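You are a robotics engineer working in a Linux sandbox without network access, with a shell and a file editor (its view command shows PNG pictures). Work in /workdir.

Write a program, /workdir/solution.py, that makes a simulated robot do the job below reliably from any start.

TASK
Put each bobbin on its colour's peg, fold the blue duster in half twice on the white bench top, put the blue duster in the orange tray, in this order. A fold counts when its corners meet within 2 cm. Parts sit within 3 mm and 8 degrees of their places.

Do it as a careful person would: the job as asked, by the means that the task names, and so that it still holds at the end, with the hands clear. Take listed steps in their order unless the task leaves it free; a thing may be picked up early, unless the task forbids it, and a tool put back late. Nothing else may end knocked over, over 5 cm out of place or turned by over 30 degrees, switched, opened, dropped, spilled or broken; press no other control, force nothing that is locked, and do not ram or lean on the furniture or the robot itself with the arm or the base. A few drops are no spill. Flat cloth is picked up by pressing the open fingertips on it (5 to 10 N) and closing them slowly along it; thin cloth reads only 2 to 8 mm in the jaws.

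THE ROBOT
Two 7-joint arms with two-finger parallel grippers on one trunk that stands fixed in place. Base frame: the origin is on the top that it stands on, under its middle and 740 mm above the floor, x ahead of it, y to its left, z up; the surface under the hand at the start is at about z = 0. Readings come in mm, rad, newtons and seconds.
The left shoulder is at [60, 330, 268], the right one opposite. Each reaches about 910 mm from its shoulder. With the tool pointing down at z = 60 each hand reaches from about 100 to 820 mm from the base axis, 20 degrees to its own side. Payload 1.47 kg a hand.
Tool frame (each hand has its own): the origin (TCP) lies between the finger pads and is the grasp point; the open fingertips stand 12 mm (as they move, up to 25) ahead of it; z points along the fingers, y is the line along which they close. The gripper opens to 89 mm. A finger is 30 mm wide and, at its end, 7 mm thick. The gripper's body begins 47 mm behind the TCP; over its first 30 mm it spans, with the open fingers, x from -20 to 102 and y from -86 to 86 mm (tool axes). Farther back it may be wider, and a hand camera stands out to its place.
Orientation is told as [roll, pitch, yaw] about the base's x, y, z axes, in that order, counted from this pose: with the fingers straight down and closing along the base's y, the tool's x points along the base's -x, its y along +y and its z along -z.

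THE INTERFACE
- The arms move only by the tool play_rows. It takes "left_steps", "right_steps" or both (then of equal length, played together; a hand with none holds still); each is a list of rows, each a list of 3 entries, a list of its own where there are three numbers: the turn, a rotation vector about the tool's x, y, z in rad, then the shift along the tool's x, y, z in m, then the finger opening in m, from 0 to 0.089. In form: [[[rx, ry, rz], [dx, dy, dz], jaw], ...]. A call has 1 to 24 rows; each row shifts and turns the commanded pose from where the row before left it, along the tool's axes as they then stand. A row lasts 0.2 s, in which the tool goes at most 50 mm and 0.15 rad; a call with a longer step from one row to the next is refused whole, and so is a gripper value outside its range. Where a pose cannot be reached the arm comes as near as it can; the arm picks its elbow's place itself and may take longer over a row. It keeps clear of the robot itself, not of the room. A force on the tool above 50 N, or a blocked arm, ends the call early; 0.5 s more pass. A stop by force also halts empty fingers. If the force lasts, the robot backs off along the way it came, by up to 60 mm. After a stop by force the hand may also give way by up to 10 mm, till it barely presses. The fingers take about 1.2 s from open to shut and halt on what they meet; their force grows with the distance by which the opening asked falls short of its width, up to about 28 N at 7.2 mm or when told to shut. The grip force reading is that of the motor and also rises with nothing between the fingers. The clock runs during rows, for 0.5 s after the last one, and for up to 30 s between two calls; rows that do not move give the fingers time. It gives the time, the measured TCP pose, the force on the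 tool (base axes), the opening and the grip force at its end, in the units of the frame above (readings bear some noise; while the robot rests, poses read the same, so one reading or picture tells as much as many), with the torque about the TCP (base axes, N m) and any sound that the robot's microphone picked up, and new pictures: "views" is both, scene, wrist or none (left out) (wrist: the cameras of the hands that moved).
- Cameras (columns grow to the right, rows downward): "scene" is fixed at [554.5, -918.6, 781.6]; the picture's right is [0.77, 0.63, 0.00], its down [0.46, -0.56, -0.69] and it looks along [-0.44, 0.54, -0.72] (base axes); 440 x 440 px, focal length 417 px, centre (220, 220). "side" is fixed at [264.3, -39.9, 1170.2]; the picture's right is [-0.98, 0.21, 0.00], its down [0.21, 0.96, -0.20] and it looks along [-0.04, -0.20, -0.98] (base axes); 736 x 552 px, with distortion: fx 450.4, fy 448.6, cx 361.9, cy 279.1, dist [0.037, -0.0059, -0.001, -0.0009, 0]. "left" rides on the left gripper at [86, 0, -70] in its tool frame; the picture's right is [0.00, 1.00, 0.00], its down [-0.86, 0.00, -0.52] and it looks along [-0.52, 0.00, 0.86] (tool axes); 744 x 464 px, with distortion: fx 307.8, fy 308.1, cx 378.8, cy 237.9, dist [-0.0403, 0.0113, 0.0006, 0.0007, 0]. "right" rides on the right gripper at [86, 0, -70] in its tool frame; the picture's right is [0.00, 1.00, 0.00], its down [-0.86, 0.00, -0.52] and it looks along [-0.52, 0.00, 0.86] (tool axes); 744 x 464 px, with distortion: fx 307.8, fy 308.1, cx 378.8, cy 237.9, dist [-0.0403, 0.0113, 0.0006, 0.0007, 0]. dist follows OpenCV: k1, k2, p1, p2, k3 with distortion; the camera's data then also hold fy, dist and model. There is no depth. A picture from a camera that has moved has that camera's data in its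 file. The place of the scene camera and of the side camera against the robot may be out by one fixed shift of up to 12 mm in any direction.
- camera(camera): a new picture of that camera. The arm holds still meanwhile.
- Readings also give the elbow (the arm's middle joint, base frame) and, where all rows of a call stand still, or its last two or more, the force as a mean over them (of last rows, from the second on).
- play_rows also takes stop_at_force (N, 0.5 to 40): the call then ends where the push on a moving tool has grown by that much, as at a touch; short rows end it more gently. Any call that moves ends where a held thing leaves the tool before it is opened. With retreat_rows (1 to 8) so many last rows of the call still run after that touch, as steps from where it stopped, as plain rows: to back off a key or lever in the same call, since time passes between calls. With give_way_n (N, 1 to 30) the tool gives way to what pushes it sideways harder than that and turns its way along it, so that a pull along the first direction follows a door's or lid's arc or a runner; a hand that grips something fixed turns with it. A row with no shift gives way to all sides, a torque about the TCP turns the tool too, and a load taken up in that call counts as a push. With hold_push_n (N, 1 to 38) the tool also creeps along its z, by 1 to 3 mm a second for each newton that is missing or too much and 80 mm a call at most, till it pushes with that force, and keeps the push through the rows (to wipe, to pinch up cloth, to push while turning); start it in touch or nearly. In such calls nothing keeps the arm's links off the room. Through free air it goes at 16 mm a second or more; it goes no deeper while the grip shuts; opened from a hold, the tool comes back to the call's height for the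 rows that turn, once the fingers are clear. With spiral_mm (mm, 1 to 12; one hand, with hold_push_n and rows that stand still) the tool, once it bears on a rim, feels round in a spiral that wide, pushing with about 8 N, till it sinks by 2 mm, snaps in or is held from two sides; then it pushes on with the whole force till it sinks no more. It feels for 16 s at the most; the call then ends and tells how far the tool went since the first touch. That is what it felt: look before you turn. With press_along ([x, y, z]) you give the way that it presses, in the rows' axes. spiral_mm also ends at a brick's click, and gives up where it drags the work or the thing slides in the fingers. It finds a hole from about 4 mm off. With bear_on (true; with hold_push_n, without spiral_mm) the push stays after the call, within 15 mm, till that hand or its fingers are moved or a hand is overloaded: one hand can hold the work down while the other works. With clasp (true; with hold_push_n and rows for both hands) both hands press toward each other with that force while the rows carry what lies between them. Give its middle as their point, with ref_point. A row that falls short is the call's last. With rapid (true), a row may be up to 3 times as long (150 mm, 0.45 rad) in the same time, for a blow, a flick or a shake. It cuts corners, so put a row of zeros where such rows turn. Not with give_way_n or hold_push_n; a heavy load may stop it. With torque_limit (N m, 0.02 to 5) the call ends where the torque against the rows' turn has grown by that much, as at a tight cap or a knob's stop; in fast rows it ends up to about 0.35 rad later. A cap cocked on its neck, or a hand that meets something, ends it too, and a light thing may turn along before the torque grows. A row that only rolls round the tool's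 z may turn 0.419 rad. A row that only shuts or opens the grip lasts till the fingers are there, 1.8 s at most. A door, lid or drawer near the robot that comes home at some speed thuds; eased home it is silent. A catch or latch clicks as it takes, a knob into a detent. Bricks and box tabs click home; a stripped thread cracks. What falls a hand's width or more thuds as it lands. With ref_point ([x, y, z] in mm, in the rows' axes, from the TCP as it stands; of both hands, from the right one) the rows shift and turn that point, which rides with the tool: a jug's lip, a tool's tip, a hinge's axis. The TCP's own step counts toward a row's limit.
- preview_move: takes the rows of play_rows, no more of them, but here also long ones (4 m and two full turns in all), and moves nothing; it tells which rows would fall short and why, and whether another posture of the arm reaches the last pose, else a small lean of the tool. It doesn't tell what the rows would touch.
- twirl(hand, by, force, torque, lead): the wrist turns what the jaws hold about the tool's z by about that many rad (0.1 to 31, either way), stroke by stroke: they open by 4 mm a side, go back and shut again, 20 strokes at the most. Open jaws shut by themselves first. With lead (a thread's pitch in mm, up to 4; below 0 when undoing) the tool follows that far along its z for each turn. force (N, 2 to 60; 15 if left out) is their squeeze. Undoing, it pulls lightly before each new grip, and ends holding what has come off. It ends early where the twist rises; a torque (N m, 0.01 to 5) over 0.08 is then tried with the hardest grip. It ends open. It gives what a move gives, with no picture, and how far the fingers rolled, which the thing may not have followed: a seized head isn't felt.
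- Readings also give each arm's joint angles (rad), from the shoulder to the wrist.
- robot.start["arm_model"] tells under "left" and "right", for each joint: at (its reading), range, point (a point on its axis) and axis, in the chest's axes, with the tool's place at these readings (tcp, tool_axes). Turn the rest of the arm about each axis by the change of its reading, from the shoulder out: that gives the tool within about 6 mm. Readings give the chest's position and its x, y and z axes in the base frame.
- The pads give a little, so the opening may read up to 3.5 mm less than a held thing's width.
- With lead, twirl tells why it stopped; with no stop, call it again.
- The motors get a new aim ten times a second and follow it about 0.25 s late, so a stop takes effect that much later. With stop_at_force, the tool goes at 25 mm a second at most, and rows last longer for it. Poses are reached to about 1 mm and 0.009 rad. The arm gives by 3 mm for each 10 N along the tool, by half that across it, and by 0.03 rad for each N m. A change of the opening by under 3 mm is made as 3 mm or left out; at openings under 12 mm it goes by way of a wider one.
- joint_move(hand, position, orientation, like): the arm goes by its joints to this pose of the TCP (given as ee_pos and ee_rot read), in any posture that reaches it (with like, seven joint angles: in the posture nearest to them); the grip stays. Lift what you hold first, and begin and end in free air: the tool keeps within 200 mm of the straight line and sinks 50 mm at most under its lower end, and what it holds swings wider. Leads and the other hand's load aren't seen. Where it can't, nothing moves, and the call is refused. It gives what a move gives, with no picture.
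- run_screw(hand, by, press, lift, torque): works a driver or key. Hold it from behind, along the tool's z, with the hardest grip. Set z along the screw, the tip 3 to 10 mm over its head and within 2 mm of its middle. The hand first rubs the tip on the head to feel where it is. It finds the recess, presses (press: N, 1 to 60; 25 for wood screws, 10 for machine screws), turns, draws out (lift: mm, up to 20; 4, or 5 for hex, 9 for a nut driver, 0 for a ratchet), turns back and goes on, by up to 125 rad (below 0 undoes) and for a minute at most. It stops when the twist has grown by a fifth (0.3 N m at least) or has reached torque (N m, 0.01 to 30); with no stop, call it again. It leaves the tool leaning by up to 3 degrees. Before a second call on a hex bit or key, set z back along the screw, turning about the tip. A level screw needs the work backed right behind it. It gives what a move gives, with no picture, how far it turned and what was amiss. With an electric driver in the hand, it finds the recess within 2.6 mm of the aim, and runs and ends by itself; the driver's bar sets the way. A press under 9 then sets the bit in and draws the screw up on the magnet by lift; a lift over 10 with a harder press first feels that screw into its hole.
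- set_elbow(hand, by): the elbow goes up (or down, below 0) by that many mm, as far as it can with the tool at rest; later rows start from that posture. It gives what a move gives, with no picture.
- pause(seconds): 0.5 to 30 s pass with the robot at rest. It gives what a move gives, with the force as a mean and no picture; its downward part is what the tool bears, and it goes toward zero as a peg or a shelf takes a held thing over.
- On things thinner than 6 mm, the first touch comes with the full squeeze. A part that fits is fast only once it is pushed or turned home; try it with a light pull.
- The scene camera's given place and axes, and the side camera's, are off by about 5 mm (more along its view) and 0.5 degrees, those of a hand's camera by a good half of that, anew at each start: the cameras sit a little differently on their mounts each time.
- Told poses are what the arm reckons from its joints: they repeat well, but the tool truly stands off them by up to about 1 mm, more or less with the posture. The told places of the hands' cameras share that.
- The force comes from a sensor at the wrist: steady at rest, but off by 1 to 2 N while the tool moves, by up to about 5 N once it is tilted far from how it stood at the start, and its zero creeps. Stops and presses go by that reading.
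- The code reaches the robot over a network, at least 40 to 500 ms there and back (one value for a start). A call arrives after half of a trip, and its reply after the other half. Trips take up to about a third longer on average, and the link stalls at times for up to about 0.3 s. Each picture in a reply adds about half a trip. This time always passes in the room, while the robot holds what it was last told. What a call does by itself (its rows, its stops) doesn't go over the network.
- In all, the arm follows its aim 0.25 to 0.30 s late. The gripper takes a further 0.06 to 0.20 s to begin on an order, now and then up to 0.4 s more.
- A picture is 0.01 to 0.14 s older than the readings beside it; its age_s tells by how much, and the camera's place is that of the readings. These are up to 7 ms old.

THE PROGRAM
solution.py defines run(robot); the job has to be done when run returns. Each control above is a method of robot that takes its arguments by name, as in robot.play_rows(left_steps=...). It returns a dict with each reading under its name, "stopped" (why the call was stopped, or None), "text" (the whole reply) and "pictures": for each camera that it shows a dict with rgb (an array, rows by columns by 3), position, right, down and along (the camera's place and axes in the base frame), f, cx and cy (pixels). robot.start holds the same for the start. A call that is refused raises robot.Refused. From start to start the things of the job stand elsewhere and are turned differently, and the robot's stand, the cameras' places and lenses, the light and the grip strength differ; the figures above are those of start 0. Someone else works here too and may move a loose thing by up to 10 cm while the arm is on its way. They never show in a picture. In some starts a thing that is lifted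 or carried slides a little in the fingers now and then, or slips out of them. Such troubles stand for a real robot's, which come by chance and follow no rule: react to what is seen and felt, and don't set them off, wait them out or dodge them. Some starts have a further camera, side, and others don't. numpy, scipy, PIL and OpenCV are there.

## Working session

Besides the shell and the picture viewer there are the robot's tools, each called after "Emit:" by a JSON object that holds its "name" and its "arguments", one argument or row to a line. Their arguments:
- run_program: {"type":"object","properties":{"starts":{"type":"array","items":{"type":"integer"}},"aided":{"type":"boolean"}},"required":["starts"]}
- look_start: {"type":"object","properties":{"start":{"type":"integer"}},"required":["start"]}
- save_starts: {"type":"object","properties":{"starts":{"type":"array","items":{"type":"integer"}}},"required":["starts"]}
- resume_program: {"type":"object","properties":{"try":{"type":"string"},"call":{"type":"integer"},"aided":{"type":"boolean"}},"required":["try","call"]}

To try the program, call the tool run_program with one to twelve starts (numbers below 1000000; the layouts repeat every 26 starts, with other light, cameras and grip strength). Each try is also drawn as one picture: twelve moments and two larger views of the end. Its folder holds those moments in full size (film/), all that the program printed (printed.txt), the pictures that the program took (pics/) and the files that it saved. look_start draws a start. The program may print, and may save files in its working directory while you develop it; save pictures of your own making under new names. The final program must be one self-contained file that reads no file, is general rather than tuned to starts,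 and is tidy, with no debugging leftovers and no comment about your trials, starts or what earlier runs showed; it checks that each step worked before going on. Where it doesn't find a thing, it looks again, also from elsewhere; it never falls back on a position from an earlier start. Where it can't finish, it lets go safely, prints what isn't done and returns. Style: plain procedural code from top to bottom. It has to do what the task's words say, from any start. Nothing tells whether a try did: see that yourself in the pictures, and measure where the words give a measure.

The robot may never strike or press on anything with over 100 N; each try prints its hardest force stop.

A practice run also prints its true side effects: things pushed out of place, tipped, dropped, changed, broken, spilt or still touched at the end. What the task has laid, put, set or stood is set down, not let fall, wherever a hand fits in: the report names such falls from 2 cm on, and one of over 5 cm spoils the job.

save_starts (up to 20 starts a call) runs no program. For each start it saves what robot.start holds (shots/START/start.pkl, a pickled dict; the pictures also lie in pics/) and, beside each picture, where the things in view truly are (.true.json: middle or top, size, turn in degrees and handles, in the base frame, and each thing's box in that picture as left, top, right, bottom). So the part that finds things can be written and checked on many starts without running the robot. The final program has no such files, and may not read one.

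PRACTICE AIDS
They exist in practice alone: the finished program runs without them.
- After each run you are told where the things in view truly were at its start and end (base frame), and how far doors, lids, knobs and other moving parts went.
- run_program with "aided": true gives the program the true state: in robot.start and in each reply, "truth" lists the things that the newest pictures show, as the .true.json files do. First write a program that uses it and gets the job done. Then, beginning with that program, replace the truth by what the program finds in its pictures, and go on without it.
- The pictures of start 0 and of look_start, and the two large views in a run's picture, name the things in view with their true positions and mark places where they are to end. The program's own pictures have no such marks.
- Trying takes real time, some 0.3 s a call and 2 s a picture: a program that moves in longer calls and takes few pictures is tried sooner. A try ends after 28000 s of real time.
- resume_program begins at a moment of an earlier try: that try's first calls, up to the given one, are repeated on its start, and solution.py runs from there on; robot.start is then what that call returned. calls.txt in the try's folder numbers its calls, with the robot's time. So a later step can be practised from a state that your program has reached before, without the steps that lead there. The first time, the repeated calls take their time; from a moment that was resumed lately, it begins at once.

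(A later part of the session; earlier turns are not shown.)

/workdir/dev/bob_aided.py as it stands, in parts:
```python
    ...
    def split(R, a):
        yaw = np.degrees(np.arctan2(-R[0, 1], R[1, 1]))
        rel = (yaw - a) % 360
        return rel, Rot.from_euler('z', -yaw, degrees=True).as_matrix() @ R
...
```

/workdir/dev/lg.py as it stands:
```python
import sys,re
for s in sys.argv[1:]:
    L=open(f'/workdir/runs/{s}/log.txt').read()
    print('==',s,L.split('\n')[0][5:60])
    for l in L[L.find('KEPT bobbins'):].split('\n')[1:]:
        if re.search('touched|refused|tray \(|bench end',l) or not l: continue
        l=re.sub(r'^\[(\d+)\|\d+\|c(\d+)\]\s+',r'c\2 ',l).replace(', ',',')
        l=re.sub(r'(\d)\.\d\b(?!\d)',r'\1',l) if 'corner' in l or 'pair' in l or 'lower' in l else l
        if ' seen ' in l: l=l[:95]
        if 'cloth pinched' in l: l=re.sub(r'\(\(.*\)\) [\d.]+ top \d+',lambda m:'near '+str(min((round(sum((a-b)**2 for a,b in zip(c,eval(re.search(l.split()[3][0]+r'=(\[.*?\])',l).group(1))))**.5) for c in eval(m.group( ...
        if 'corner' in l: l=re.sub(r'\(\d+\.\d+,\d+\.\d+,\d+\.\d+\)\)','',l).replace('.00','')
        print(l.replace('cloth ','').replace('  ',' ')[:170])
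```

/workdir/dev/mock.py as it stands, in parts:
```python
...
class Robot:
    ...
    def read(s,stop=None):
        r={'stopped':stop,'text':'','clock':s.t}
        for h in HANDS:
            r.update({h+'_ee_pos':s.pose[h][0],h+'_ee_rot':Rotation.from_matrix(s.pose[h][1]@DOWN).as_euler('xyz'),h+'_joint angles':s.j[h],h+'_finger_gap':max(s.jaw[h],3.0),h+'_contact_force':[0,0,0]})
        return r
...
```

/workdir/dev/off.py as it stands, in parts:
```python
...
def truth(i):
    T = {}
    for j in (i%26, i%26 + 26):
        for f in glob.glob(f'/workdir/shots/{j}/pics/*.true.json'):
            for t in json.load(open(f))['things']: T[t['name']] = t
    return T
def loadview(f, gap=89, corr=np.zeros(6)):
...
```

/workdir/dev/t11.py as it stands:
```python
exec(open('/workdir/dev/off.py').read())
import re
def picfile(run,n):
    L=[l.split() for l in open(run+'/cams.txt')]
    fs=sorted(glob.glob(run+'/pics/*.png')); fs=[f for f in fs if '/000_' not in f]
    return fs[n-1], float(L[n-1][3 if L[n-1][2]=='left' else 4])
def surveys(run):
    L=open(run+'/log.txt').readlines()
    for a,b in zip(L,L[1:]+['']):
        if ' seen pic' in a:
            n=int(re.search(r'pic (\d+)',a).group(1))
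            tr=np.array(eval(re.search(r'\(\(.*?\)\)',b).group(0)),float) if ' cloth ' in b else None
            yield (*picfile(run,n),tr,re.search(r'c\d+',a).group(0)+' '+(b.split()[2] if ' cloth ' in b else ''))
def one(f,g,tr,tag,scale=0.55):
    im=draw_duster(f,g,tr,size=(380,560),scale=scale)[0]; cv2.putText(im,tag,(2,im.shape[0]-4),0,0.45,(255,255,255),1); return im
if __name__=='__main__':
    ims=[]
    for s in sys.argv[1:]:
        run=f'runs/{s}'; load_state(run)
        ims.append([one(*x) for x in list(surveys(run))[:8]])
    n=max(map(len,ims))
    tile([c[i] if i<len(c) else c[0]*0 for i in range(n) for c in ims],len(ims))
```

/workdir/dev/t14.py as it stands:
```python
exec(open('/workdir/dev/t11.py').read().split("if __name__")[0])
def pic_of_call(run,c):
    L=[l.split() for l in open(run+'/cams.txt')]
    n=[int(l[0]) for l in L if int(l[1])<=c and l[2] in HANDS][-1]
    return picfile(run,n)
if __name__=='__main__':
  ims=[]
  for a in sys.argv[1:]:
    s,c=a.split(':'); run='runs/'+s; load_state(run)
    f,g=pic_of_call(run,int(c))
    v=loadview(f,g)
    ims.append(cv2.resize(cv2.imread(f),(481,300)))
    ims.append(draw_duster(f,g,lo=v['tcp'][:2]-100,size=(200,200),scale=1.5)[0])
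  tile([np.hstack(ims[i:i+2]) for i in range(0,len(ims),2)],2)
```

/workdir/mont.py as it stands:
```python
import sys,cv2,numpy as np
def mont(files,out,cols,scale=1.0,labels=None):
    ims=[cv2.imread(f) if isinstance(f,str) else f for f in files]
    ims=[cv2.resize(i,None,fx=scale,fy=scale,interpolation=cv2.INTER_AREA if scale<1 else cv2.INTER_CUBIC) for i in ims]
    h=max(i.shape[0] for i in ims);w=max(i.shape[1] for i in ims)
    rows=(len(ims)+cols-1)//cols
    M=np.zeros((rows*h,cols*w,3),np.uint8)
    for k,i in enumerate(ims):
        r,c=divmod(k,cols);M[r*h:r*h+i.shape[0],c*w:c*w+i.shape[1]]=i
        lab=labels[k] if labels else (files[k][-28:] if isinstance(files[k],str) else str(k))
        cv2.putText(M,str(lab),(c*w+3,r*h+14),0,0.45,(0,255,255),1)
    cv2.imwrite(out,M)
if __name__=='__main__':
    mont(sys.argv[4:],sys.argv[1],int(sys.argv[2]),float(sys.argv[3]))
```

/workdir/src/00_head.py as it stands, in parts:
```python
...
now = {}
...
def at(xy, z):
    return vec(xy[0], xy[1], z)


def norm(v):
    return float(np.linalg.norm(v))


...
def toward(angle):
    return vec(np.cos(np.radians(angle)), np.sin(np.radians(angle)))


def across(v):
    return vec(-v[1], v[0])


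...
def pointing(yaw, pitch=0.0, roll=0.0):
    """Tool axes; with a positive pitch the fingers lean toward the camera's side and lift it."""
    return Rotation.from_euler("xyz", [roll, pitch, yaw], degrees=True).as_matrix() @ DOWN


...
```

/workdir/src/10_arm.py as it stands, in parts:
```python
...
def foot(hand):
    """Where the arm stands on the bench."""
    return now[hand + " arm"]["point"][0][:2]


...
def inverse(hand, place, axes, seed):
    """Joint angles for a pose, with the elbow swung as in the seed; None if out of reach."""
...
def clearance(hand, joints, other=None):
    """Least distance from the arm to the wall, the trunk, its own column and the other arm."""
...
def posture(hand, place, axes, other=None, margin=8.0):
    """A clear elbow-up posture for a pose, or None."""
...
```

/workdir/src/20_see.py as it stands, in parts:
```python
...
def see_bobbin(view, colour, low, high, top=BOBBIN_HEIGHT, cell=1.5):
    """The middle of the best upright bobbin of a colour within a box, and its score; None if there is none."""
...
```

View /workdir/v/a.png

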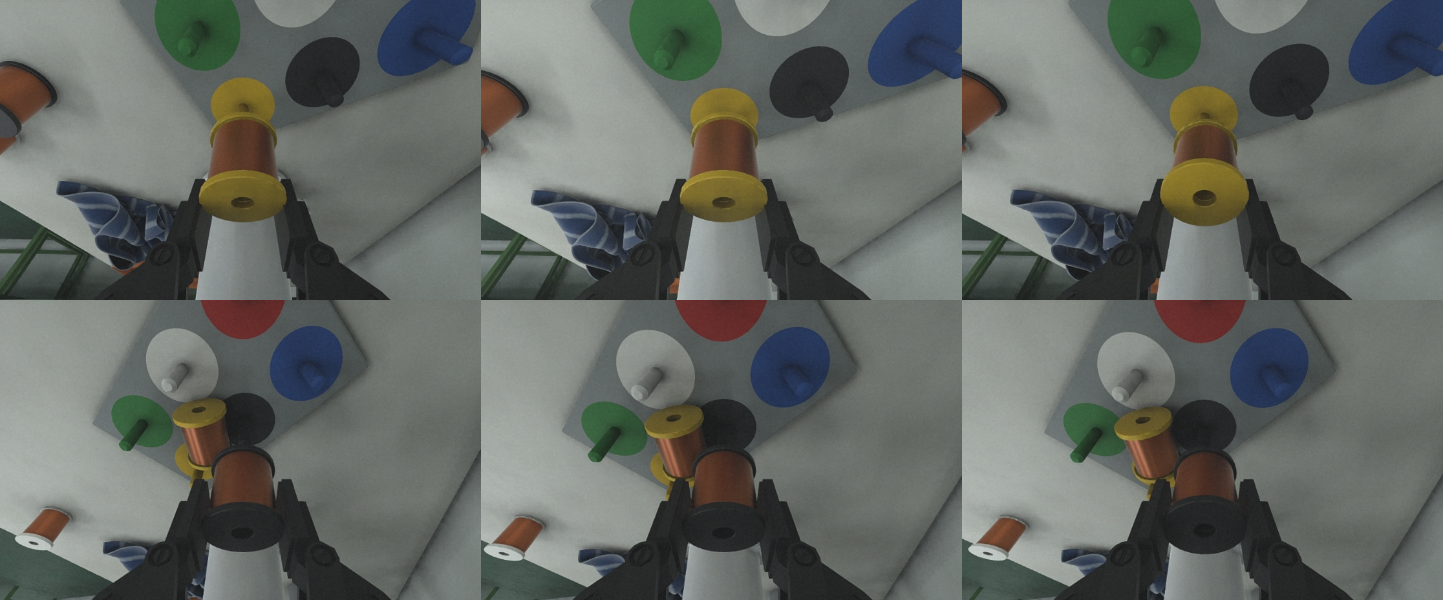

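```bash
cd /workdir && cat > dev/t17.py <<'E'
exec(open('/workdir/dev/t14.py').read().split("if __name__=='__main__':\n  ims")[0])
np.set_printoptions(precision=1)
out=[]
for run in sorted(glob.glob('runs/012_start*')):
    L=open(run+'/log.txt').readlines(); corr=np.zeros(6)
    now['front']=truth(int(run.split('start')[1]))['white bench top']['top'][0]+340
    for i,l in enumerate(L):
        if 'calibration' in l: corr=np.array(l.split('[')[2].split(']')[0].split(),float)
        if '] bobbin ' in l: colour=l.split('] bobbin ')[1].split()[0]
        if 'truth over peg' in l:
            c=int(re.search(r'\|c(\d+)',l).group(1)); t=np.array(eval(re.search(r'\(.*?\)',l).group(0)))
            for cc in (c-2,c):
                f,g=pic_of_call(run,cc); v=loadview(f,g,corr)
                p=v['tcp']
                s=see_bobbin(v,colour,p[:2]-10,p[:2]+10,p[2]+3)
                if cc==c: 
                    d=t-p+[0,0,20]
                    out.append((run[9:],c,colour,d.round(),l.split(')')[1].split()[0],s and (s[0]-p[:2],round(s[1],2)),first and (first[0]-fp[:2],round(first[1],2)),[x for x in L[i+1:i+2]][0].split('lowered')[-1][:18]))
                first,fp=s,p
for o in out:
    if o[5] is None or o[6] is None or norm(o[5][0])>2.2 or norm(o[3])>3.5: print(*o)
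print(len(out))
E
python3 -W ignore dev/t17.py | cut -c1-170
```

```text
Traceback (most recent call last):
  File "/workdir/dev/t17.py", line 6, in <module>
    now['front']=truth(int(run.split('start')[1]))['white bench top']['top'][0]+340
                 ~~~~~~~~~~~~~~~~~~~~~~~~~~~~~~~~~^^^^^^^^^^^^^^^^^^^
KeyError: 'white bench top'
```

```bash
cd /workdir && sed -i "s/    now\['front'\]=truth.*/    now['front']=450/" dev/t17.py && python3 -W ignore dev/t17.py | cut -c1-170; ls shots
```

```text
start12 87 black [-1. -0.  0.] 0 (array([-0.6,  2.6]), np.float64(0.26)) (array([-0.4,  2.6]), np.float64(0.27))  [-0.6 -0.3 -0.2] 
start12 124 white [-2.  2.  1.] 0 None None  [-0.1 -3.2  0.7] 
start21 32 yellow [  2. -17.  -7.] 0 None None  [ 0.3 -0.2 47.8] 
start21 40 yellow [  2. -14.  -7.] 13 None None  [ 0.6 -1.1 46. ] 
start21 106 black [ 1. -4.  3.] 0 (array([2.4, 3.9]), np.float64(0.19)) (array([2.5, 4. ]), np.float64(0.17))  [-0.3 -1.5 35.3] 
start21 114 black [ 1. -4.  3.] 6 None None  [ 0.3 -0.5 23.2] 
start21 152 white [ 2. -3.  3.] 0 None None  [ 0.6  0.5 -0.2] 
start21 185 green [ 2. -2.  3.] 0 None None  [-0.   0.3  0.2] 
start21 204 red [ 1. -3.  4.] 0 None None  [ 0.8 -0.2 22.5] 
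start23 72 white [ 0.  2. -0.] 0 None None  [ 0.4  0.  -0.3] 
start23 143 green [-1.  2. -4.] 0 (array([ 2.4, -6.2]), np.float64(0.21)) (array([ 2.4, -6.3]), np.float64(0.22))  [-0.1 -0.1 37.7] 
start26 32 green [ 2. -1. -0.] 0 (array([ 2.7, -4.2]), np.float64(0.26)) (array([ 2.7, -4.3]), np.float64(0.29))  [ 0.3 -0.  34.1] 
start26 52 yellow [ 2. -2.  0.] 0 (array([ 0.7, -3.1]), np.float64(0.39)) (array([ 0.9, -3.2]), np.float64(0.4))  [ 0.3  0.2 -0.5] 
start26 70 red [ 2. -1.  0.] 0 (array([ 1.8, -2.4]), np.float64(0.27)) (array([ 1.7, -2.4]), np.float64(0.25))  [0.4 0.2 0. ] (0.
start26 88 black [ 2. -2.  1.] 0 (array([ 1.1, -2.1]), np.float64(0.16)) (array([ 1. , -2.2]), np.float64(0.18))  [ 0.2 -0.6 33.7] 
start26 108 white [ 3. -2. -0.] 0 None None  [-0.1  0.6 35.5] 
start26 128 blue [ 1. -2. -0.] 0 (array([ 1.2, -3.5]), np.float64(0.3)) (array([ 1.1, -3.6]), np.float64(0.28))  [ 0.3 -0.2 22.1] 
start29 32 yellow [ 1. -3. -1.] 0 (array([ 0.2, -6.5]), np.float64(0.43)) (array([ 0.5, -7.3]), np.float64(0.39))  [ 0.  -0.5  0.5] 
start29 51 green [ 2. -2. -2.] 0 (array([ 2.6, -5.5]), np.float64(0.23)) (array([ 2.5, -5.5]), np.float64(0.24))  [0.4 0.  0.7] (0.
start29 69 red [ 0. -3.  0.] 0 (array([ 0.5, -3.6]), np.float64(0.22)) (array([ 0.5, -3.7]), np.float64(0.23))  [-0.1 -0.1  0.7] 
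start29 89 black [-0. -3. -1.] 0 (array([ 0.1, -3.7]), np.float64(0.19)) (array([ 0. , -3.7]), np.float64(0.2))  [-0.1 -0.3  0.4] 
start29 108 white [ 1. -3. -1.] 0 None None  [-0.  -0.2  0.5] 
start29 126 blue [-1. -4. -1.] 0 (array([-0.6, -3.9]), np.float64(0.25)) (array([-0.4, -4.1]), np.float64(0.24))  [0.3 0.1 0.8] (0.
start34 35 green [ 0.  2. -2.] 0 (array([-1.5, -4.1]), np.float64(0.13)) (array([-1. , -4.3]), np.float64(0.13))  [-0.2 -0.2 -0.3] 
start34 69 white [-0.  2. -1.] 0 None None  [ 0.2 -0.4 -0.2] 
start34 87 yellow [ 1.  2. -4.] 1 (array([-2.1, -6.6]), np.float64(0.27)) (array([-2.1, -6.7]), np.float64(0.27))  [-0.  -0.4 37.2] 
start34 144 red [-1.  1. -2.] 0 None None  [-0.5  0.3 34.8] 
start36 37 green [ 1. -1.  2.] 0 (array([-0.8,  5.5]), np.float64(0.15)) (array([-0.9,  5.4]), np.float64(0.15))  [ 0.4  0.3 34.6] 
start36 57 red [ 1.  0. -9.] 0 None None  [ 1.1 -0.3 10.8] 
start36 75 blue [ 1. -1. -2.] 0 None None  [0.3 0.9 4.3] (0.
start36 94 yellow [0. 1. 2.] 1 (array([0.4, 2.7]), np.float64(0.32)) (array([0.6, 2.7]), np.float64(0.33))  [0.2 0.5 0.1] (0.
start36 132 white [ 1. -1.  2.] 0 None None  [-0.3 -0.1 35.6] 
start37 37 blue [-1. -3. -3.] 0 None None  [-0.3 -0.4 -0.6] 
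start37 55 yellow [-1. -4. -3.] 0 (array([ 1.8, -6.4]), np.float64(0.24)) (array([ 1.8, -6.5]), np.float64(0.25))  [-0.5 -1.2 -0.3] 
start37 73 green [-0. -3. -4.] 0 (array([ 1.1, -7. ]), np.float64(0.17)) (array([ 1.1, -7. ]), np.float64(0.15))  [ 0.3 -0.7  0. ] 
start37 92 black [-0. -3. -4.] 0 (array([ 3.4, -6.8]), np.float64(0.13)) (array([ 3.5, -6.8]), np.float64(0.13))  [ 0.3 -1.2  0.7] 
start37 110 white [ 1. -4. -3.] 1 None None  [-0.4 -0.4  0.2] 
start37 130 red [-1. -2. -4.] 0 None None  [ 0.  -0.2  0.9] 
start41 34 black [ 1. -3.  2.] 0 None None  [ 0.7 -0.4 -0.1] 
start41 56 blue [-0. -2.  2.] 0 None None  [ 0.3 -0.1 34.1] 
start41 119 yellow [ 2. -2.  1.] 0 (array([ 3.3, -4.3]), np.float64(0.27)) (array([ 2.5, -4.6]), np.float64(0.4))  [-0.1 -0.7 36.2] 
start41 139 white [-1. -2. -0.] 0 None None  [ 0.6  0.8 35.4] 
start41 159 red [-0. -3.  1.] 0 (array([-1.2, -3.9]), np.float64(0.33)) (array([-1., -4.]), np.float64(0.3))  [ 0.6 -0.1  0.7] 
start41 181 green [ 2. -1.  1.] 0 (array([ 2.4, -3.1]), np.float64(0.07)) (array([ 2.4, -3. ]), np.float64(0.09))  [ 0.5 -0.1 34.5] 
start5 91 white [1. 2. 0.] 0 None None  [ 0.3  0.6 -0.1] 
start5 110 green [ 1.  2. -1.] 0 (array([-0.3, -2.9]), np.float64(0.28)) (array([-0.4, -2.8]), np.float64(0.26))  [-0.4  0.3 35.9] 
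start50 30 white [ 0. -1. -1.] 0 (array([ 0.8, -1.6]), np.float64(0.09)) None  [ 0.5  0.4 -0.6] 
start50 67 green [ 0. -1. -1.] 0 None None  [0.3 0.1 0.8] (0.
start7 33 red [-0.  0.  5.] 0 None None  [-0.1 -0.9  0.2] 
start7 51 white [-0.  0.  5.] 0 None None  [-0.6 -0.4  0.4] 
start7 69 blue [-0.  1.  5.] 0 None None  [-0.2 -0.3  0.6] 
start7 87 green [-0. -0.  5.] 0 None None  [-0.7 -0.8 -0.2] 
start7 105 yellow [-0.  1.  5.] 0 None None  [-0.5 -0.4  0. ] 
start7 124 black [0. 2. 6.] 0 None None  [-0.4 -0.6  0.3] 
74
0
1
10
11
12
13
14
15
16
17
18
19
2
20
21
22
23
24
25
26
27
28
29
3
30
31
32
33
34
35
36
37
38
39
4
5
6
7
8
9
```

```bash
cd /workdir && cat > dev/t18.py <<'E'
exec(open('/workdir/dev/off.py').read())
now['front']=450
h='right'
print(now['right arm']['range'].tolist())
for r,az in ((160,-28),(227,-40),(170,40),(280,-20)):
  for z in (22,140,400):
    row=[]
    for tilt in (0,-10,-20,-30,-40):
        radial=toward(az); g=at(foot(h)+r*radial,z)
        axes=Rotation.from_rotvec(tilt*at(-across(radial),0),degrees=True).as_matrix()@pointing(180)
        p=g-25*axes[:,2]
        j=posture(h,p,axes,margin=-999)
        if j is None: row.append('   none   '); continue
        w=[]
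        for s in (-0.6,0.6):
            k=j
            for q in np.linspace(0,s,4):
                k=k.copy(); k[2]=q; k=inverse(h,p,axes,k)
                if k is None: break
            w.append(-99 if k is None else clearance(h,k))
        row.append('%5.2f %4.2f c%3.0f/%3.0f'%(j[1],j[3],clearance(h,j),min(w)))
    print(r,az,z,' | '.join(row))
E
python3 -W ignore dev/t18.py
```

```text
[[-3.05433, 3.05433], [-2.02458, 2.05949], [-3.05433, 3.05433], [-0.05236, 3.15905], [-3.05433, 3.05433], [-1.65806, 3.10669], [-3.05433, 3.05433]]
160 -28 22    none    |    none    | -0.37 2.99 c 74/ 74 | -0.16 2.83 c 64/ 64 |  0.04 2.67 c 52/ 52
160 -28 140 -1.29 3.05 c-42/-64 | -0.98 2.93 c  5/-38 | -0.72 2.81 c 56/  6 | -0.50 2.69 c 96/ 64 | -0.29 2.58 c100/100
160 -28 400 -0.96 2.17 c  9/-99 | -0.80 2.09 c 40/-99 | -0.65 2.01 c 70/-99 | -0.51 1.94 c100/ 62 | -0.38 1.89 c130/ 95
227 -40 22 -0.47 3.09 c 47/ 53 | -0.30 2.93 c 80/ 80 | -0.13 2.76 c 71/ 72 |  0.04 2.60 c 61/ 61 |  0.21 2.44 c 48/ 48
227 -40 140 -0.87 2.91 c 39/-28 | -0.64 2.76 c 83/ 21 | -0.44 2.62 c126/ 79 | -0.24 2.48 c159/141 | -0.06 2.35 c163/163
227 -40 400 -0.76 2.10 c 59/-99 | -0.60 1.98 c 91/ 36 | -0.45 1.87 c124/ 66 | -0.30 1.77 c157/117 | -0.16 1.69 c188/168
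170 40 22    none    | -0.57 3.12 c 41/ 41 | -0.33 2.95 c 72/ 72 | -0.13 2.80 c 61/ 61 |  0.07 2.64 c 48/ 48
170 40 140 -1.22 3.03 c-12/-68 | -0.93 2.91 c 29/-38 | -0.68 2.78 c 75/ 12 | -0.45 2.66 c102/ 73 | -0.25 2.54 c107/107
170 40 400 -0.93 2.16 c 29/-99 | -0.77 2.07 c 57/-99 | -0.62 1.99 c 86/ 33 | -0.48 1.92 c116/ 55 | -0.35 1.87 c145/ 99
280 -20 22 -0.24 2.92 c 85/ 85 | -0.11 2.75 c 81/ 81 |  0.03 2.58 c 75/ 75 |  0.18 2.41 c 66/ 66 |  0.34 2.24 c 55/ 55
280 -20 140 -0.60 2.77 c 70/ 41 | -0.42 2.61 c115/ 90 | -0.24 2.46 c161/146 | -0.07 2.30 c184/184 |  0.10 2.15 c173/173
280 -20 400 -0.60 2.01 c 72/ 83 | -0.43 1.86 c111/ 93 | -0.28 1.73 c152/135 | -0.12 1.60 c193/185 |  0.02 1.49 c223/222
```

```bash
cd /workdir && python3 -W ignore dev/lg.py 012_start7 012_start5 | cut -c1-200 | head -90
```

```text
== 012_start7 {'square': True, 'low': 5.0, 'jaw2': 80.0, 'depth2': 30
c139 seen pic 39 area 0.24 (((300,-377),0.28),((101,-196),0.01),((123,-304),0.00),((245,-361),0
c139 survey ((225,-280,1),(135,-226,2),(280,-255,16),(265,-369,9)) 0.19 top 75
c142 corner right [ 325. -205] 0 ([ 321 -206],0,(28.50,120), False
c149 pinched right near 29 r=[307,-223,22]/5.2
c153 hanging ((298,-25,110),(390,-59,280),(313,-58,490),(362,-24,234)) 0.09 top 569 r=[305,-49,531]/4.5
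c158 seen pic 43 area 0.40 (((293,-191),0.96),((229,-288),0.61),((421,-357),0.01),((439,-466),0
c158 trailing ((293,-190,1),(384,-406,1),(325,-583,1),(358,-334,3)) 0.33 top 64 r=[301,-584,22]/4.5
c161 corner left [ 293 -190] 0.96 ([ 292 -190],0.98,(91.50,120), False
c168 pinched left near 4 l=[296,-212,15]/2.4 r=[302,-583,22]/4.5
c170 stretched 223.08 True (0.40,-4.50,-0.20) (-0.20,4.00,0.00)
c171 taut ((354,-8,380),(374,-278,192),(365,-468,336),(370,-277,149)) 0.14 top 417 l=[353,-9,377]/2.4 r=[354,-465,375]/3.8
c178 seen pic 47 area 0.37 (((363,-319),0.72),((222,-33),0.66),((343,-377),0.01),((356,-259),0.
c178 trailing ((217,-54,25),(365,-320,7),(224,-515,1),(349,-309,6)) 0.32 top 54 l=[216,-55,22]/2.1 r=[381,-306,325]/60.5
c181 corner right [ 362 -319] 0.72 ([ 363 -315],0.83,(31.50,30), True
c188 pinched right near 10 l=[216,-55,21]/2.1 r=[338,-317,20]/13.6
c190 stretched 156.79 True (-0.10,-1.80,0.00) (0.10,1.60,0.20)
c191 taut ((354,-61,379),(362,-399,399),(382,-429,60),(356,-379,382)) 0.15 top 408 l=[352,-61,375]/2.1 r=[353,-385,376]/11.2
c203 seen pic 52 area 0.41 (((244,-39),0.49),((131,-421),0.24),((205,-41),0.15),((382,-441),0.0
c203 survey ((244,-40,1),(251,-380,27),(386,-437,10),(233,-355,8)) 0.35 top 40 l=[379,445,375]/59.8
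c206 corner right [ 381 -441. ] 0 ([ 381 -441. ],0,(45,120), False
c213 pinched right near 16 l=[379,445,375]/59.8 r=[368,-424,21]/2.4
c216 hanging ((288,-113,21),(333,-68,210),(316,-48,540),(335,-54,198)) 0.09 top 554 l=[379,445,375]/59.8 r=[302,-48,531]/2.4
c221 seen pic 56 area 0.44 (((310,-128),0.76),((174,-238),0.09),((307,-614),0.04),((360,-187),0
c221 trailing ((312,-129,1),(323,-312,11),(313,-582,28),(319,-297,20)) 0.37 top 43 l=[382,-149,325]/59.8 r=[299,-582,20]/2.4
c224 corner left [ 310 -127] 0.76 ([ 309 -127],0.79,(97.50,82.50), False
c231 pinched left near 3 l=[308,-150,17]/2.1 r=[299,-582,20]/2.4
c233 stretched 237.80 False (-0.40,-0.90,-0.30) (0.20,0.80,0.30)
c234 taut ((355,-30,375),(372,-197,291),(367,-506,384),(381,-185,327)) 0.25 top 398 l=[353,-30,375]/2.1 r=[353,-505,375]/2.4
c242 seen pic 60 area 0.33 (((217,-560),0.05),((268,-260),0.03),((258,-67),0.01),((181,-541),0.
c242 trailing ((220,-57,23),(235,-229,1),(226,-560,1),(246,-213,14)) 0.29 top 38 l=[217,-57,22]/2.1 r=[382,-308,324]/59.8
c245 corner right [ 217. -559] 0.05 ([ 221 -562. ],0.49,(120,48), False
c252 pinched right near 5 l=[218,-57,22]/2.1 r=[213,-542,20]/2.1
c254 stretched 170.10 False (0.00,-0.50,-0.40) (0.30,-0.10,0.40)
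c255 taut ((355,-53,376),(396,-157,210),(351,-394,380),(396,-145,248)) 0.20 top 399 l=[352,-53,375]/2.1 r=[352,-393,374]/2.1
c265 seen pic 64 area 0.31 (((200,-32),0.26),((254,-470),0.10),((280,-156),0.02),((259,-39),0.0
c265 survey ((193,-69,32),(268,-164,1),(258,-460,1),(267,-148,20)) 0.27 top 48 l=[380,446,374]/60.5
c268 corner right [ 254 -469] 0.10 ([ 267 -462],0.45,(51,57), False
c275 pinched right near 27 l=[380,446,374]/60.5 r=[255,-445,20]/2.4
c278 hanging ((283,-62,35),(361,-61,219),(297,-50,558),(371,-63,205)) 0.08 top 560 l=[380,446,374]/60.5 r=[305,-50,532]/2.4
c283 seen pic 68 area 0.41 (((254,-126),0.32),((179,-274),0.02),((314,-619),0.02),((357,-283),0
c283 trailing ((259,-128,6),(345,-290,10),(293,-584,48),(361,-283,15)) 0.33 top 50 l=[382,-149,325]/60.5 r=[301,-583,22]/2.4
c286 corner left [ 253 -125] 0.32 ([ 255 -127. ],0.35,(52.50,81), False
c293 pinched left near 13 l=[260,-149,16]/2.1 r=[301,-583,22]/2.4
c295 stretched 238.40 False (-0.20,-1.60,-0.70) (0.20,1.30,0.50)
c296 taut ((356,-30,388),(396,-186,324),(346,-508,401),(403,-183,302)) 0.27 top 403 l=[353,-31,375]/2.1 r=[353,-508,375]/2.4
c304 seen pic 72 area 0.39 (((278,-201),0.61),((200,-553),0.11),((211,-20),0.04),((176,-530),0.
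c304 trailing ((221,-55,35),(283,-202,13),(207,-549,1),(270,-235,1)) 0.34 top 48 l=[217,-56,22]/2.1 r=[382,-305,325]/59.8
c307 corner right [ 277 -201. ] 0.61 ([ 280 -213],0.05,(46.50,40.50), True
c314 pinched right near 12 l=[217,-56,22]/2.1 r=[263,-226,20]/5.2
c317 stretched 154.09 True (-0.20,-2.60,-0.50) (0.30,2.60,0.20)
c318 taut ((355,-64,387),(351,-372,402),(386,-447,68),(358,-392,380)) 0.18 top 415 l=[352,-64,374]/2.1 r=[353,-382,375]/5.2
c328 seen pic 76 area 0.36 (((158,-418),0.75),((218,-438),0.13),((392,-459),0.11),((252,-97),0.
c328 survey ((224,-120,30),(238,-331,31),(378,-471,1),(233,-359,5)) 0.32 top 42 l=[380,445,374]/59.8
c331 corner right [ 376 -474] 0.07 ([ 384 -470],0.48,(48,120), False
c338 pinched right near 4 l=[380,445,374]/59.8 r=[373,-451,19]/2.4
c341 hanging ((303,12,31),(261,-22,186),(308,-49,529),(308,-26,227)) 0.08 top 545 l=[380,445,374]/59.8 r=[303,-48,530]/2.4
c346 seen pic 80 area 0.51 (((455,-125),0.14),((308,-613),0.01),((261,-565),0.00),((230,-488),0
c346 trailing ((452,-129,18),(168,-335,14),(305,-582,20),(289,-330,18)) 0.44 top 36 l=[381,-150,325]/59.8 r=[301,-582,21]/2.4
c348 seen pic 81 area 0.52 (((455,-125),0.18),((279,-598),0.05),((306,-613),0.01),((260,-568),0
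c348 trailing ((452,-129,18),(168,-335,14),(305,-583,20),(289,-330,18)) 0.44 top 36 l=[382,-150,325]/59.8 r=[301,-582,21]/2.4
c350 seen pic 82 area 0.52 (((456,-124),0.08),((277,-597),0.02),((307,-611),0.01),((260,-568),0
c350 trailing ((452,-129,18),(168,-335,14),(305,-583,20),(289,-330,18)) 0.44 top 36 l=[382,-150,325]/59.8 r=[301,-582,21]/2.4
c356 GAVE UP the duster could not be spread out
== 012_start5 {'square': True, 'low': 5.0, 'jaw2': 80.0, 'depth2': 30
c144 seen pic 39 area 0.33 (((391,-298),0.46),((189,-93),0.24),((441,-83),0.18),((189,-185),0.1
c144 survey ((309,-204,1),(209,-157,3),(372,-148,1),(393,-298,1)) 0.27 top 64
c147 corner right [189 -93] 0.24 ([206 -98],0.21,(60,67.50), False
c154 pinched right near 36 r=[221,-115,22]/2.8
c157 hanging ((320,19,249),(323,-4,510),(384,-1,254),(408,-89,87)) 0.14 top 554 r=[353,2,531]/2.8
c162 seen pic 43 area 0.41 (((406,-191),0.95),((304,-286),0.69),((319,-548),0.43),((496,-261),0
c162 trailing ((293,-334,8),(325,-552,6),(366,-285,3),(411,-193,5)) 0.34 top 55 r=[352,-534,23]/2.8
c165 corner left [ 405 -191] 0.95 ([ 405 -191],1,(96,120), False
c172 pinched left near 8 l=[410,-213,16]/2.8 r=[352,-534,23]/2.8
c175 stretched 230.39 True (0.10,-3.70,-0.30) (0.20,4.20,-0.60)
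c176 taut ((361,-190,136),(376,-421,353),(383,-182,216),(407,63,384)) 0.23 top 402 l=[403,62,376]/2.8 r=[405,-409,375]/2.8
c184 seen pic 47 area 0.38 (((391,-254),0.98),((216,-5),0.34),((186,-321),0.12),((260,-483),0.0
c184 trailing ((393,-252,4),(265,-477,1),(305,-239,1),(270,-4,28)) 0.32 top 41 l=[267,-6,20]/2.8 r=[432,-258,325]/60.1
c187 corner right [ 391 -253] 0.98 ([ 391 -254],0.99,(120,100.50), True
c194 pinched right near 20 l=[267,-6,20]/2.8 r=[366,-256,19]/2.5
c196 stretched 168.96 False (0.10,-3.20,0.10) (0.40,3.40,-0.40)
c197 taut ((411,-351,360),(402,-286,36),(377,-49,121),(408,-4,382)) 0.12 top 396 l=[403,-4,375]/2.8 r=[404,-342,375]/2.5
c209 seen pic 52 area 0.49 (((434,-285),0.99),((288,-347),0.36),((199,-344),0.31),((276,-7),0.0
c209 survey ((295,-336,1),(435,-283,1),(323,-41,6),(277,-10,11)) 0.42 top 60 l=[379,445,375]/59.5
c209 pair 2.60 (([276.  -7],0.08),([ 434 -285],0.99)) (False,185.66) (True,100.28)
c214 corner left [276.  -7] 0.08 ([270 -7],0.01,(60,64.50), False
c221 pinched left near 9 l=[274,-29,22]/4.3
c225 corner right [ 434 -285] 0.99 ([ 434. -281],0.49,(120,120), True
c232 pinched right near 8 l=[289,-53,22]/4.3 r=[411,-265,19]/2.8
c234 stretched 169.61 False (0.00,-0.40,-0.10) (0.40,0.80,0.00)
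```

```bash
cd /workdir && cat > dev/ch.py <<'E'
import sys,re,glob,numpy as np
def grips(l): return {h:(np.array(eval(p),float),float(g)) for h,p,g in re.findall(r' ([lr])=(\[.*?\])/([\d.]+)',l)}
for f in sorted(glob.glob(f'/workdir/runs/{sys.argv[1]}_start*/log.txt')):
    L=open(f).read(); L=L[L.find('KEPT bobbins'):].split('\n'); out=f.split('/')[-2][9:]+':'
    for l in L:
        c=re.search(r'\|c(\d+)',l); c=c and c.group(1)
        if '] pair' in l: out+=' PAIR'
        if 'stretched' in l: out+=' s%.0f%s'%(2*float(l.split()[2]),l.split()[3][0])
        if 'STOPPED' in l: out+=' STOP'
        if 'CRASH' in l: out+=' CRASH'
        if ' cloth ' not in l: continue
        tag=l.split(' cloth ')[1].split(' ((')[0]; C=np.array(eval(re.search(r'\(\(.*?\)\)',l).group(0)),float); G=grips(l)
        if tag=='survey': out+='\n   c%s open %s'%(c,l.split(')) ')[1].split()[0])
        if tag.startswith('pinched'):
            p,g=G[tag[8]]; d=np.sort(np.linalg.norm(C-p,axis=1)); out+=' | %s%.1f n%d,%d'%(tag[8].upper(),g,d[0],d[1])
        if tag=='hanging': out+=' z'+str(sorted((G['r'][0][2]-C[:,2]).astype(int).tolist())).replace(' ','')
        if tag=='taut': out+=' z'+str(sorted((G['r'][0][2]-C[:,2]).astype(int).tolist())).replace(' ','')
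    print(out)
E
python3 dev/ch.py 012
```

```text
12:
   c140 open 0.22
   c152 open 0.22 | R4.1 n3,125 z[2,313,316,461] | L2.9 n7,152 s476F z[-7,0,227,232] | R12.5 n16,38 s339F z[-4,1,344,348]
   c224 open 0.69 | R2.4 n24,111 z[12,323,341,468] | L2.9 n38,73 s416T z[4,65,108,275] STOP
   c267 open 0.37 PAIR | L2.9 n44,160 | R2.4 n5,137 s140T z[-5,62,86,128] STOP
21:
23:
   c194 open 0.25
   c206 open 0.25 | R3.5 n47,156 z[47,225,334,442] | L2.8 n4,79 s405T z[1,47,205,212] | R2.0 n25,161 s234T z[1,11,343,365]
   c267 open 0.61 | R12.5 n17,183 z[-1,313,330,464] | L2.8 n26,234 s474F z[-17,-1,213,233] | R2.5 n2,31 s319T z[-17,2,314,336]
   c340 open 0.63 | R3.2 n41,167 z[-28,160,308,433] | L12.5 n16,170 s436T z[-30,1,123,224] | R2.5 n34,92 s340F z[-34,-1,43,271]
26:
   c145 open 0.29 | R3.2 n59,171 z[68,232,343,442] | L2.3 n34,157 s417T z[-36,7,165,270] STOP
   c186 open 0.39 | R3.2 n46,148 z[52,180,358,404] | L5.6 n23,88 s380T z[-2,40,136,275] | R2.9 n7,100 s326T z[-8,-1,313,331]
   c257 open 0.58 PAIR STOP | L2.3 n12,122 | R2.3 n3,111 s340F z[-2,11,334,343]
   c303 open 0.65
29:
   c142 open 0.25 | R4.0 n15,124 z[-11,303,335,486] | L2.4 n2,86 s477F z[-10,0,9,240]
   c206 open 0.72 | R4.0 n34,305 z[-27,294,337,482] | L3.6 n7,138 s458T z[-28,0,175,222] | R3.6 n1,51 s301T z[0,2,4,219]
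   c271 open 0.29 | R4.4 n7,238 z[-5,266,339,442] | L9.2 n37,261 s477F z[-31,-4,200,261] | R2.8 n24,40 s340F z[-29,0,320,335]
   c334 open 0.59 | R3.2 n58,209 z[-47,221,331,415] | L3.2 n17,103 s386T z[-43,-12,154,225]
34:
   c160 open 0.21 | R3.6 n18,93 z[-8,310,322,456] | L2.9 n18,100 s436T z[-7,7,202,221] | R12.4 n12,116 s289T z[1,10,318,343]
   c223 open 0.55 | R3.1 n42,184 z[42,251,364,451] | L2.9 n25,32 s410T z[13,37,203,216] STOP
   c264 open 0.33 | R3.1 n29,133 z[10,297,327,458] | L2.9 n28,131 s430T z[-30,10,199,233] | R12.0 n15,77 s260T z[-28,1,322,334]
   c335 open 0.60 | R4.8 n68,226 z[24,209,269,353]
36:
   c149 open 0.23 | R2.7 n16,100 z[-16,242,345,447] | L2.7 n11,43 s436T z[-16,-10,189,232] | R2.3 n14,105 s340F z[-9,1,341,359]
   c219 open 0.70 PAIR STOP | L0.0 n34,156
   c251 open 0.70 PAIR | L0.0 n42,156
   c283 open 0.70 PAIR STOP | L0.0 n47,157
37:
   c146 open 0.24 | R3.4 n21,118 z[-19,181,360,427] | L2.3 n2,178 s452T z[-22,-3,146,261] | R1.5 n57,189 s340F z[0,136,263,335]
   c215 open 0.41 | R2.3 n17,29 z[33,318,344,479] | L2.7 n50,145 s432T z[30,44,186,251] | R12.5 n15,112 s217T z[0,53,338,352]
   c276 open 0.45 PAIR | L4.9 n50,157 | R3.0 n20,207 s263T z[-19,-14,275,346]
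   c310 open 0.43 PAIR | L4.9 n44,48 | R11.0 n20,132 s213T z[-4,45,333,339]
41:
   c201 open 0.21 | R2.3 n19,119 z[16,279,345,468] | L2.7 n6,191 s475F z[-5,13,219,249] | R12.4 n15,100 s340F z[-5,0,340,346]
   c271 open 0.62 | R10.7 n12,140 z[5,339,340,484] | L3.6 n39,142 s456T z[-8,5,173,249] | R12.4 n9,80 s340F z[-15,-6,0,329]
   c334 open 0.32 | R2.3 n9,52 z[1,318,332,492] | L2.7 n30,194 s476F z[-25,2,218,224] | R2.7 n13,153 s301T z[-23,-13,322,334]
   c406 open 0.54 | R3.6 n55,178 z[33,171,306,416] | L3.1 n28,171 s401T z[-26,21,130,268] | R3.1 n12,194 s284T z[-27,0,281,327]
5:
   c144 open 0.27 | R2.8 n36,110 z[21,277,282,444] | L2.8 n8,76 s461T z[-9,22,159,239] | R2.5 n20,59 s338F z[-7,15,254,339]
   c209 open 0.42 PAIR | L4.3 n9,50 | R2.8 n8,127 s339F z[-8,-8,179,183]
   c255 open 0.28 | R3.7 n38,45 z[-14,251,346,449] | L3.1 n31,87 s406T z[-14,-13,165,224] | R3.1 n1,116 s324T z[-14,1,153,257]
   c326 open 0.37 | R3.1 n14,75 z[-14,247,355,459] | L3.1 n18,103 s432T z[-14,2,106,168] | R1.9 n24,177 s324T z[2,26,253,313]
50:
   c140 open 0.24
   c153 open 0.24 | R3.2 n13,116 z[-12,296,338,490] | L2.4 n4,215 s476F z[-13,-2,211,252] | R1.9 n3,142 s340F z[0,0,337,349]
   c214 open 0.54 | R2.4 n5,38 z[-2,329,340,501]
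   c248 open 0.55 | R2.4 n2,285 z[-1,333,339,499] | L3.5 n1,96 s475F z[-1,3,178,256] | R2.4 n1,70 s341F z[1,3,34,285]
7:
   c139 open 0.19 | R5.2 n28,101 z[41,251,297,421] | L2.4 n4,123 s446T z[-5,39,183,226] | R13.6 n9,31 s314T z[-23,-6,-3,316]
   c203 open 0.35 | R2.4 n15,105 z[-9,321,333,510] | L2.1 n3,125 s476F z[-9,0,48,84] | R2.1 n5,301 s340F z[-6,-2,126,164]
   c265 open 0.27 | R2.4 n27,277 z[-26,313,327,497] | L2.1 n12,146 s477F z[-26,-13,51,73] | R5.2 n12,27 s308T z[-27,-12,-5,307]
   c328 open 0.32 | R2.4 n4,142 z[1,303,344,499]
```

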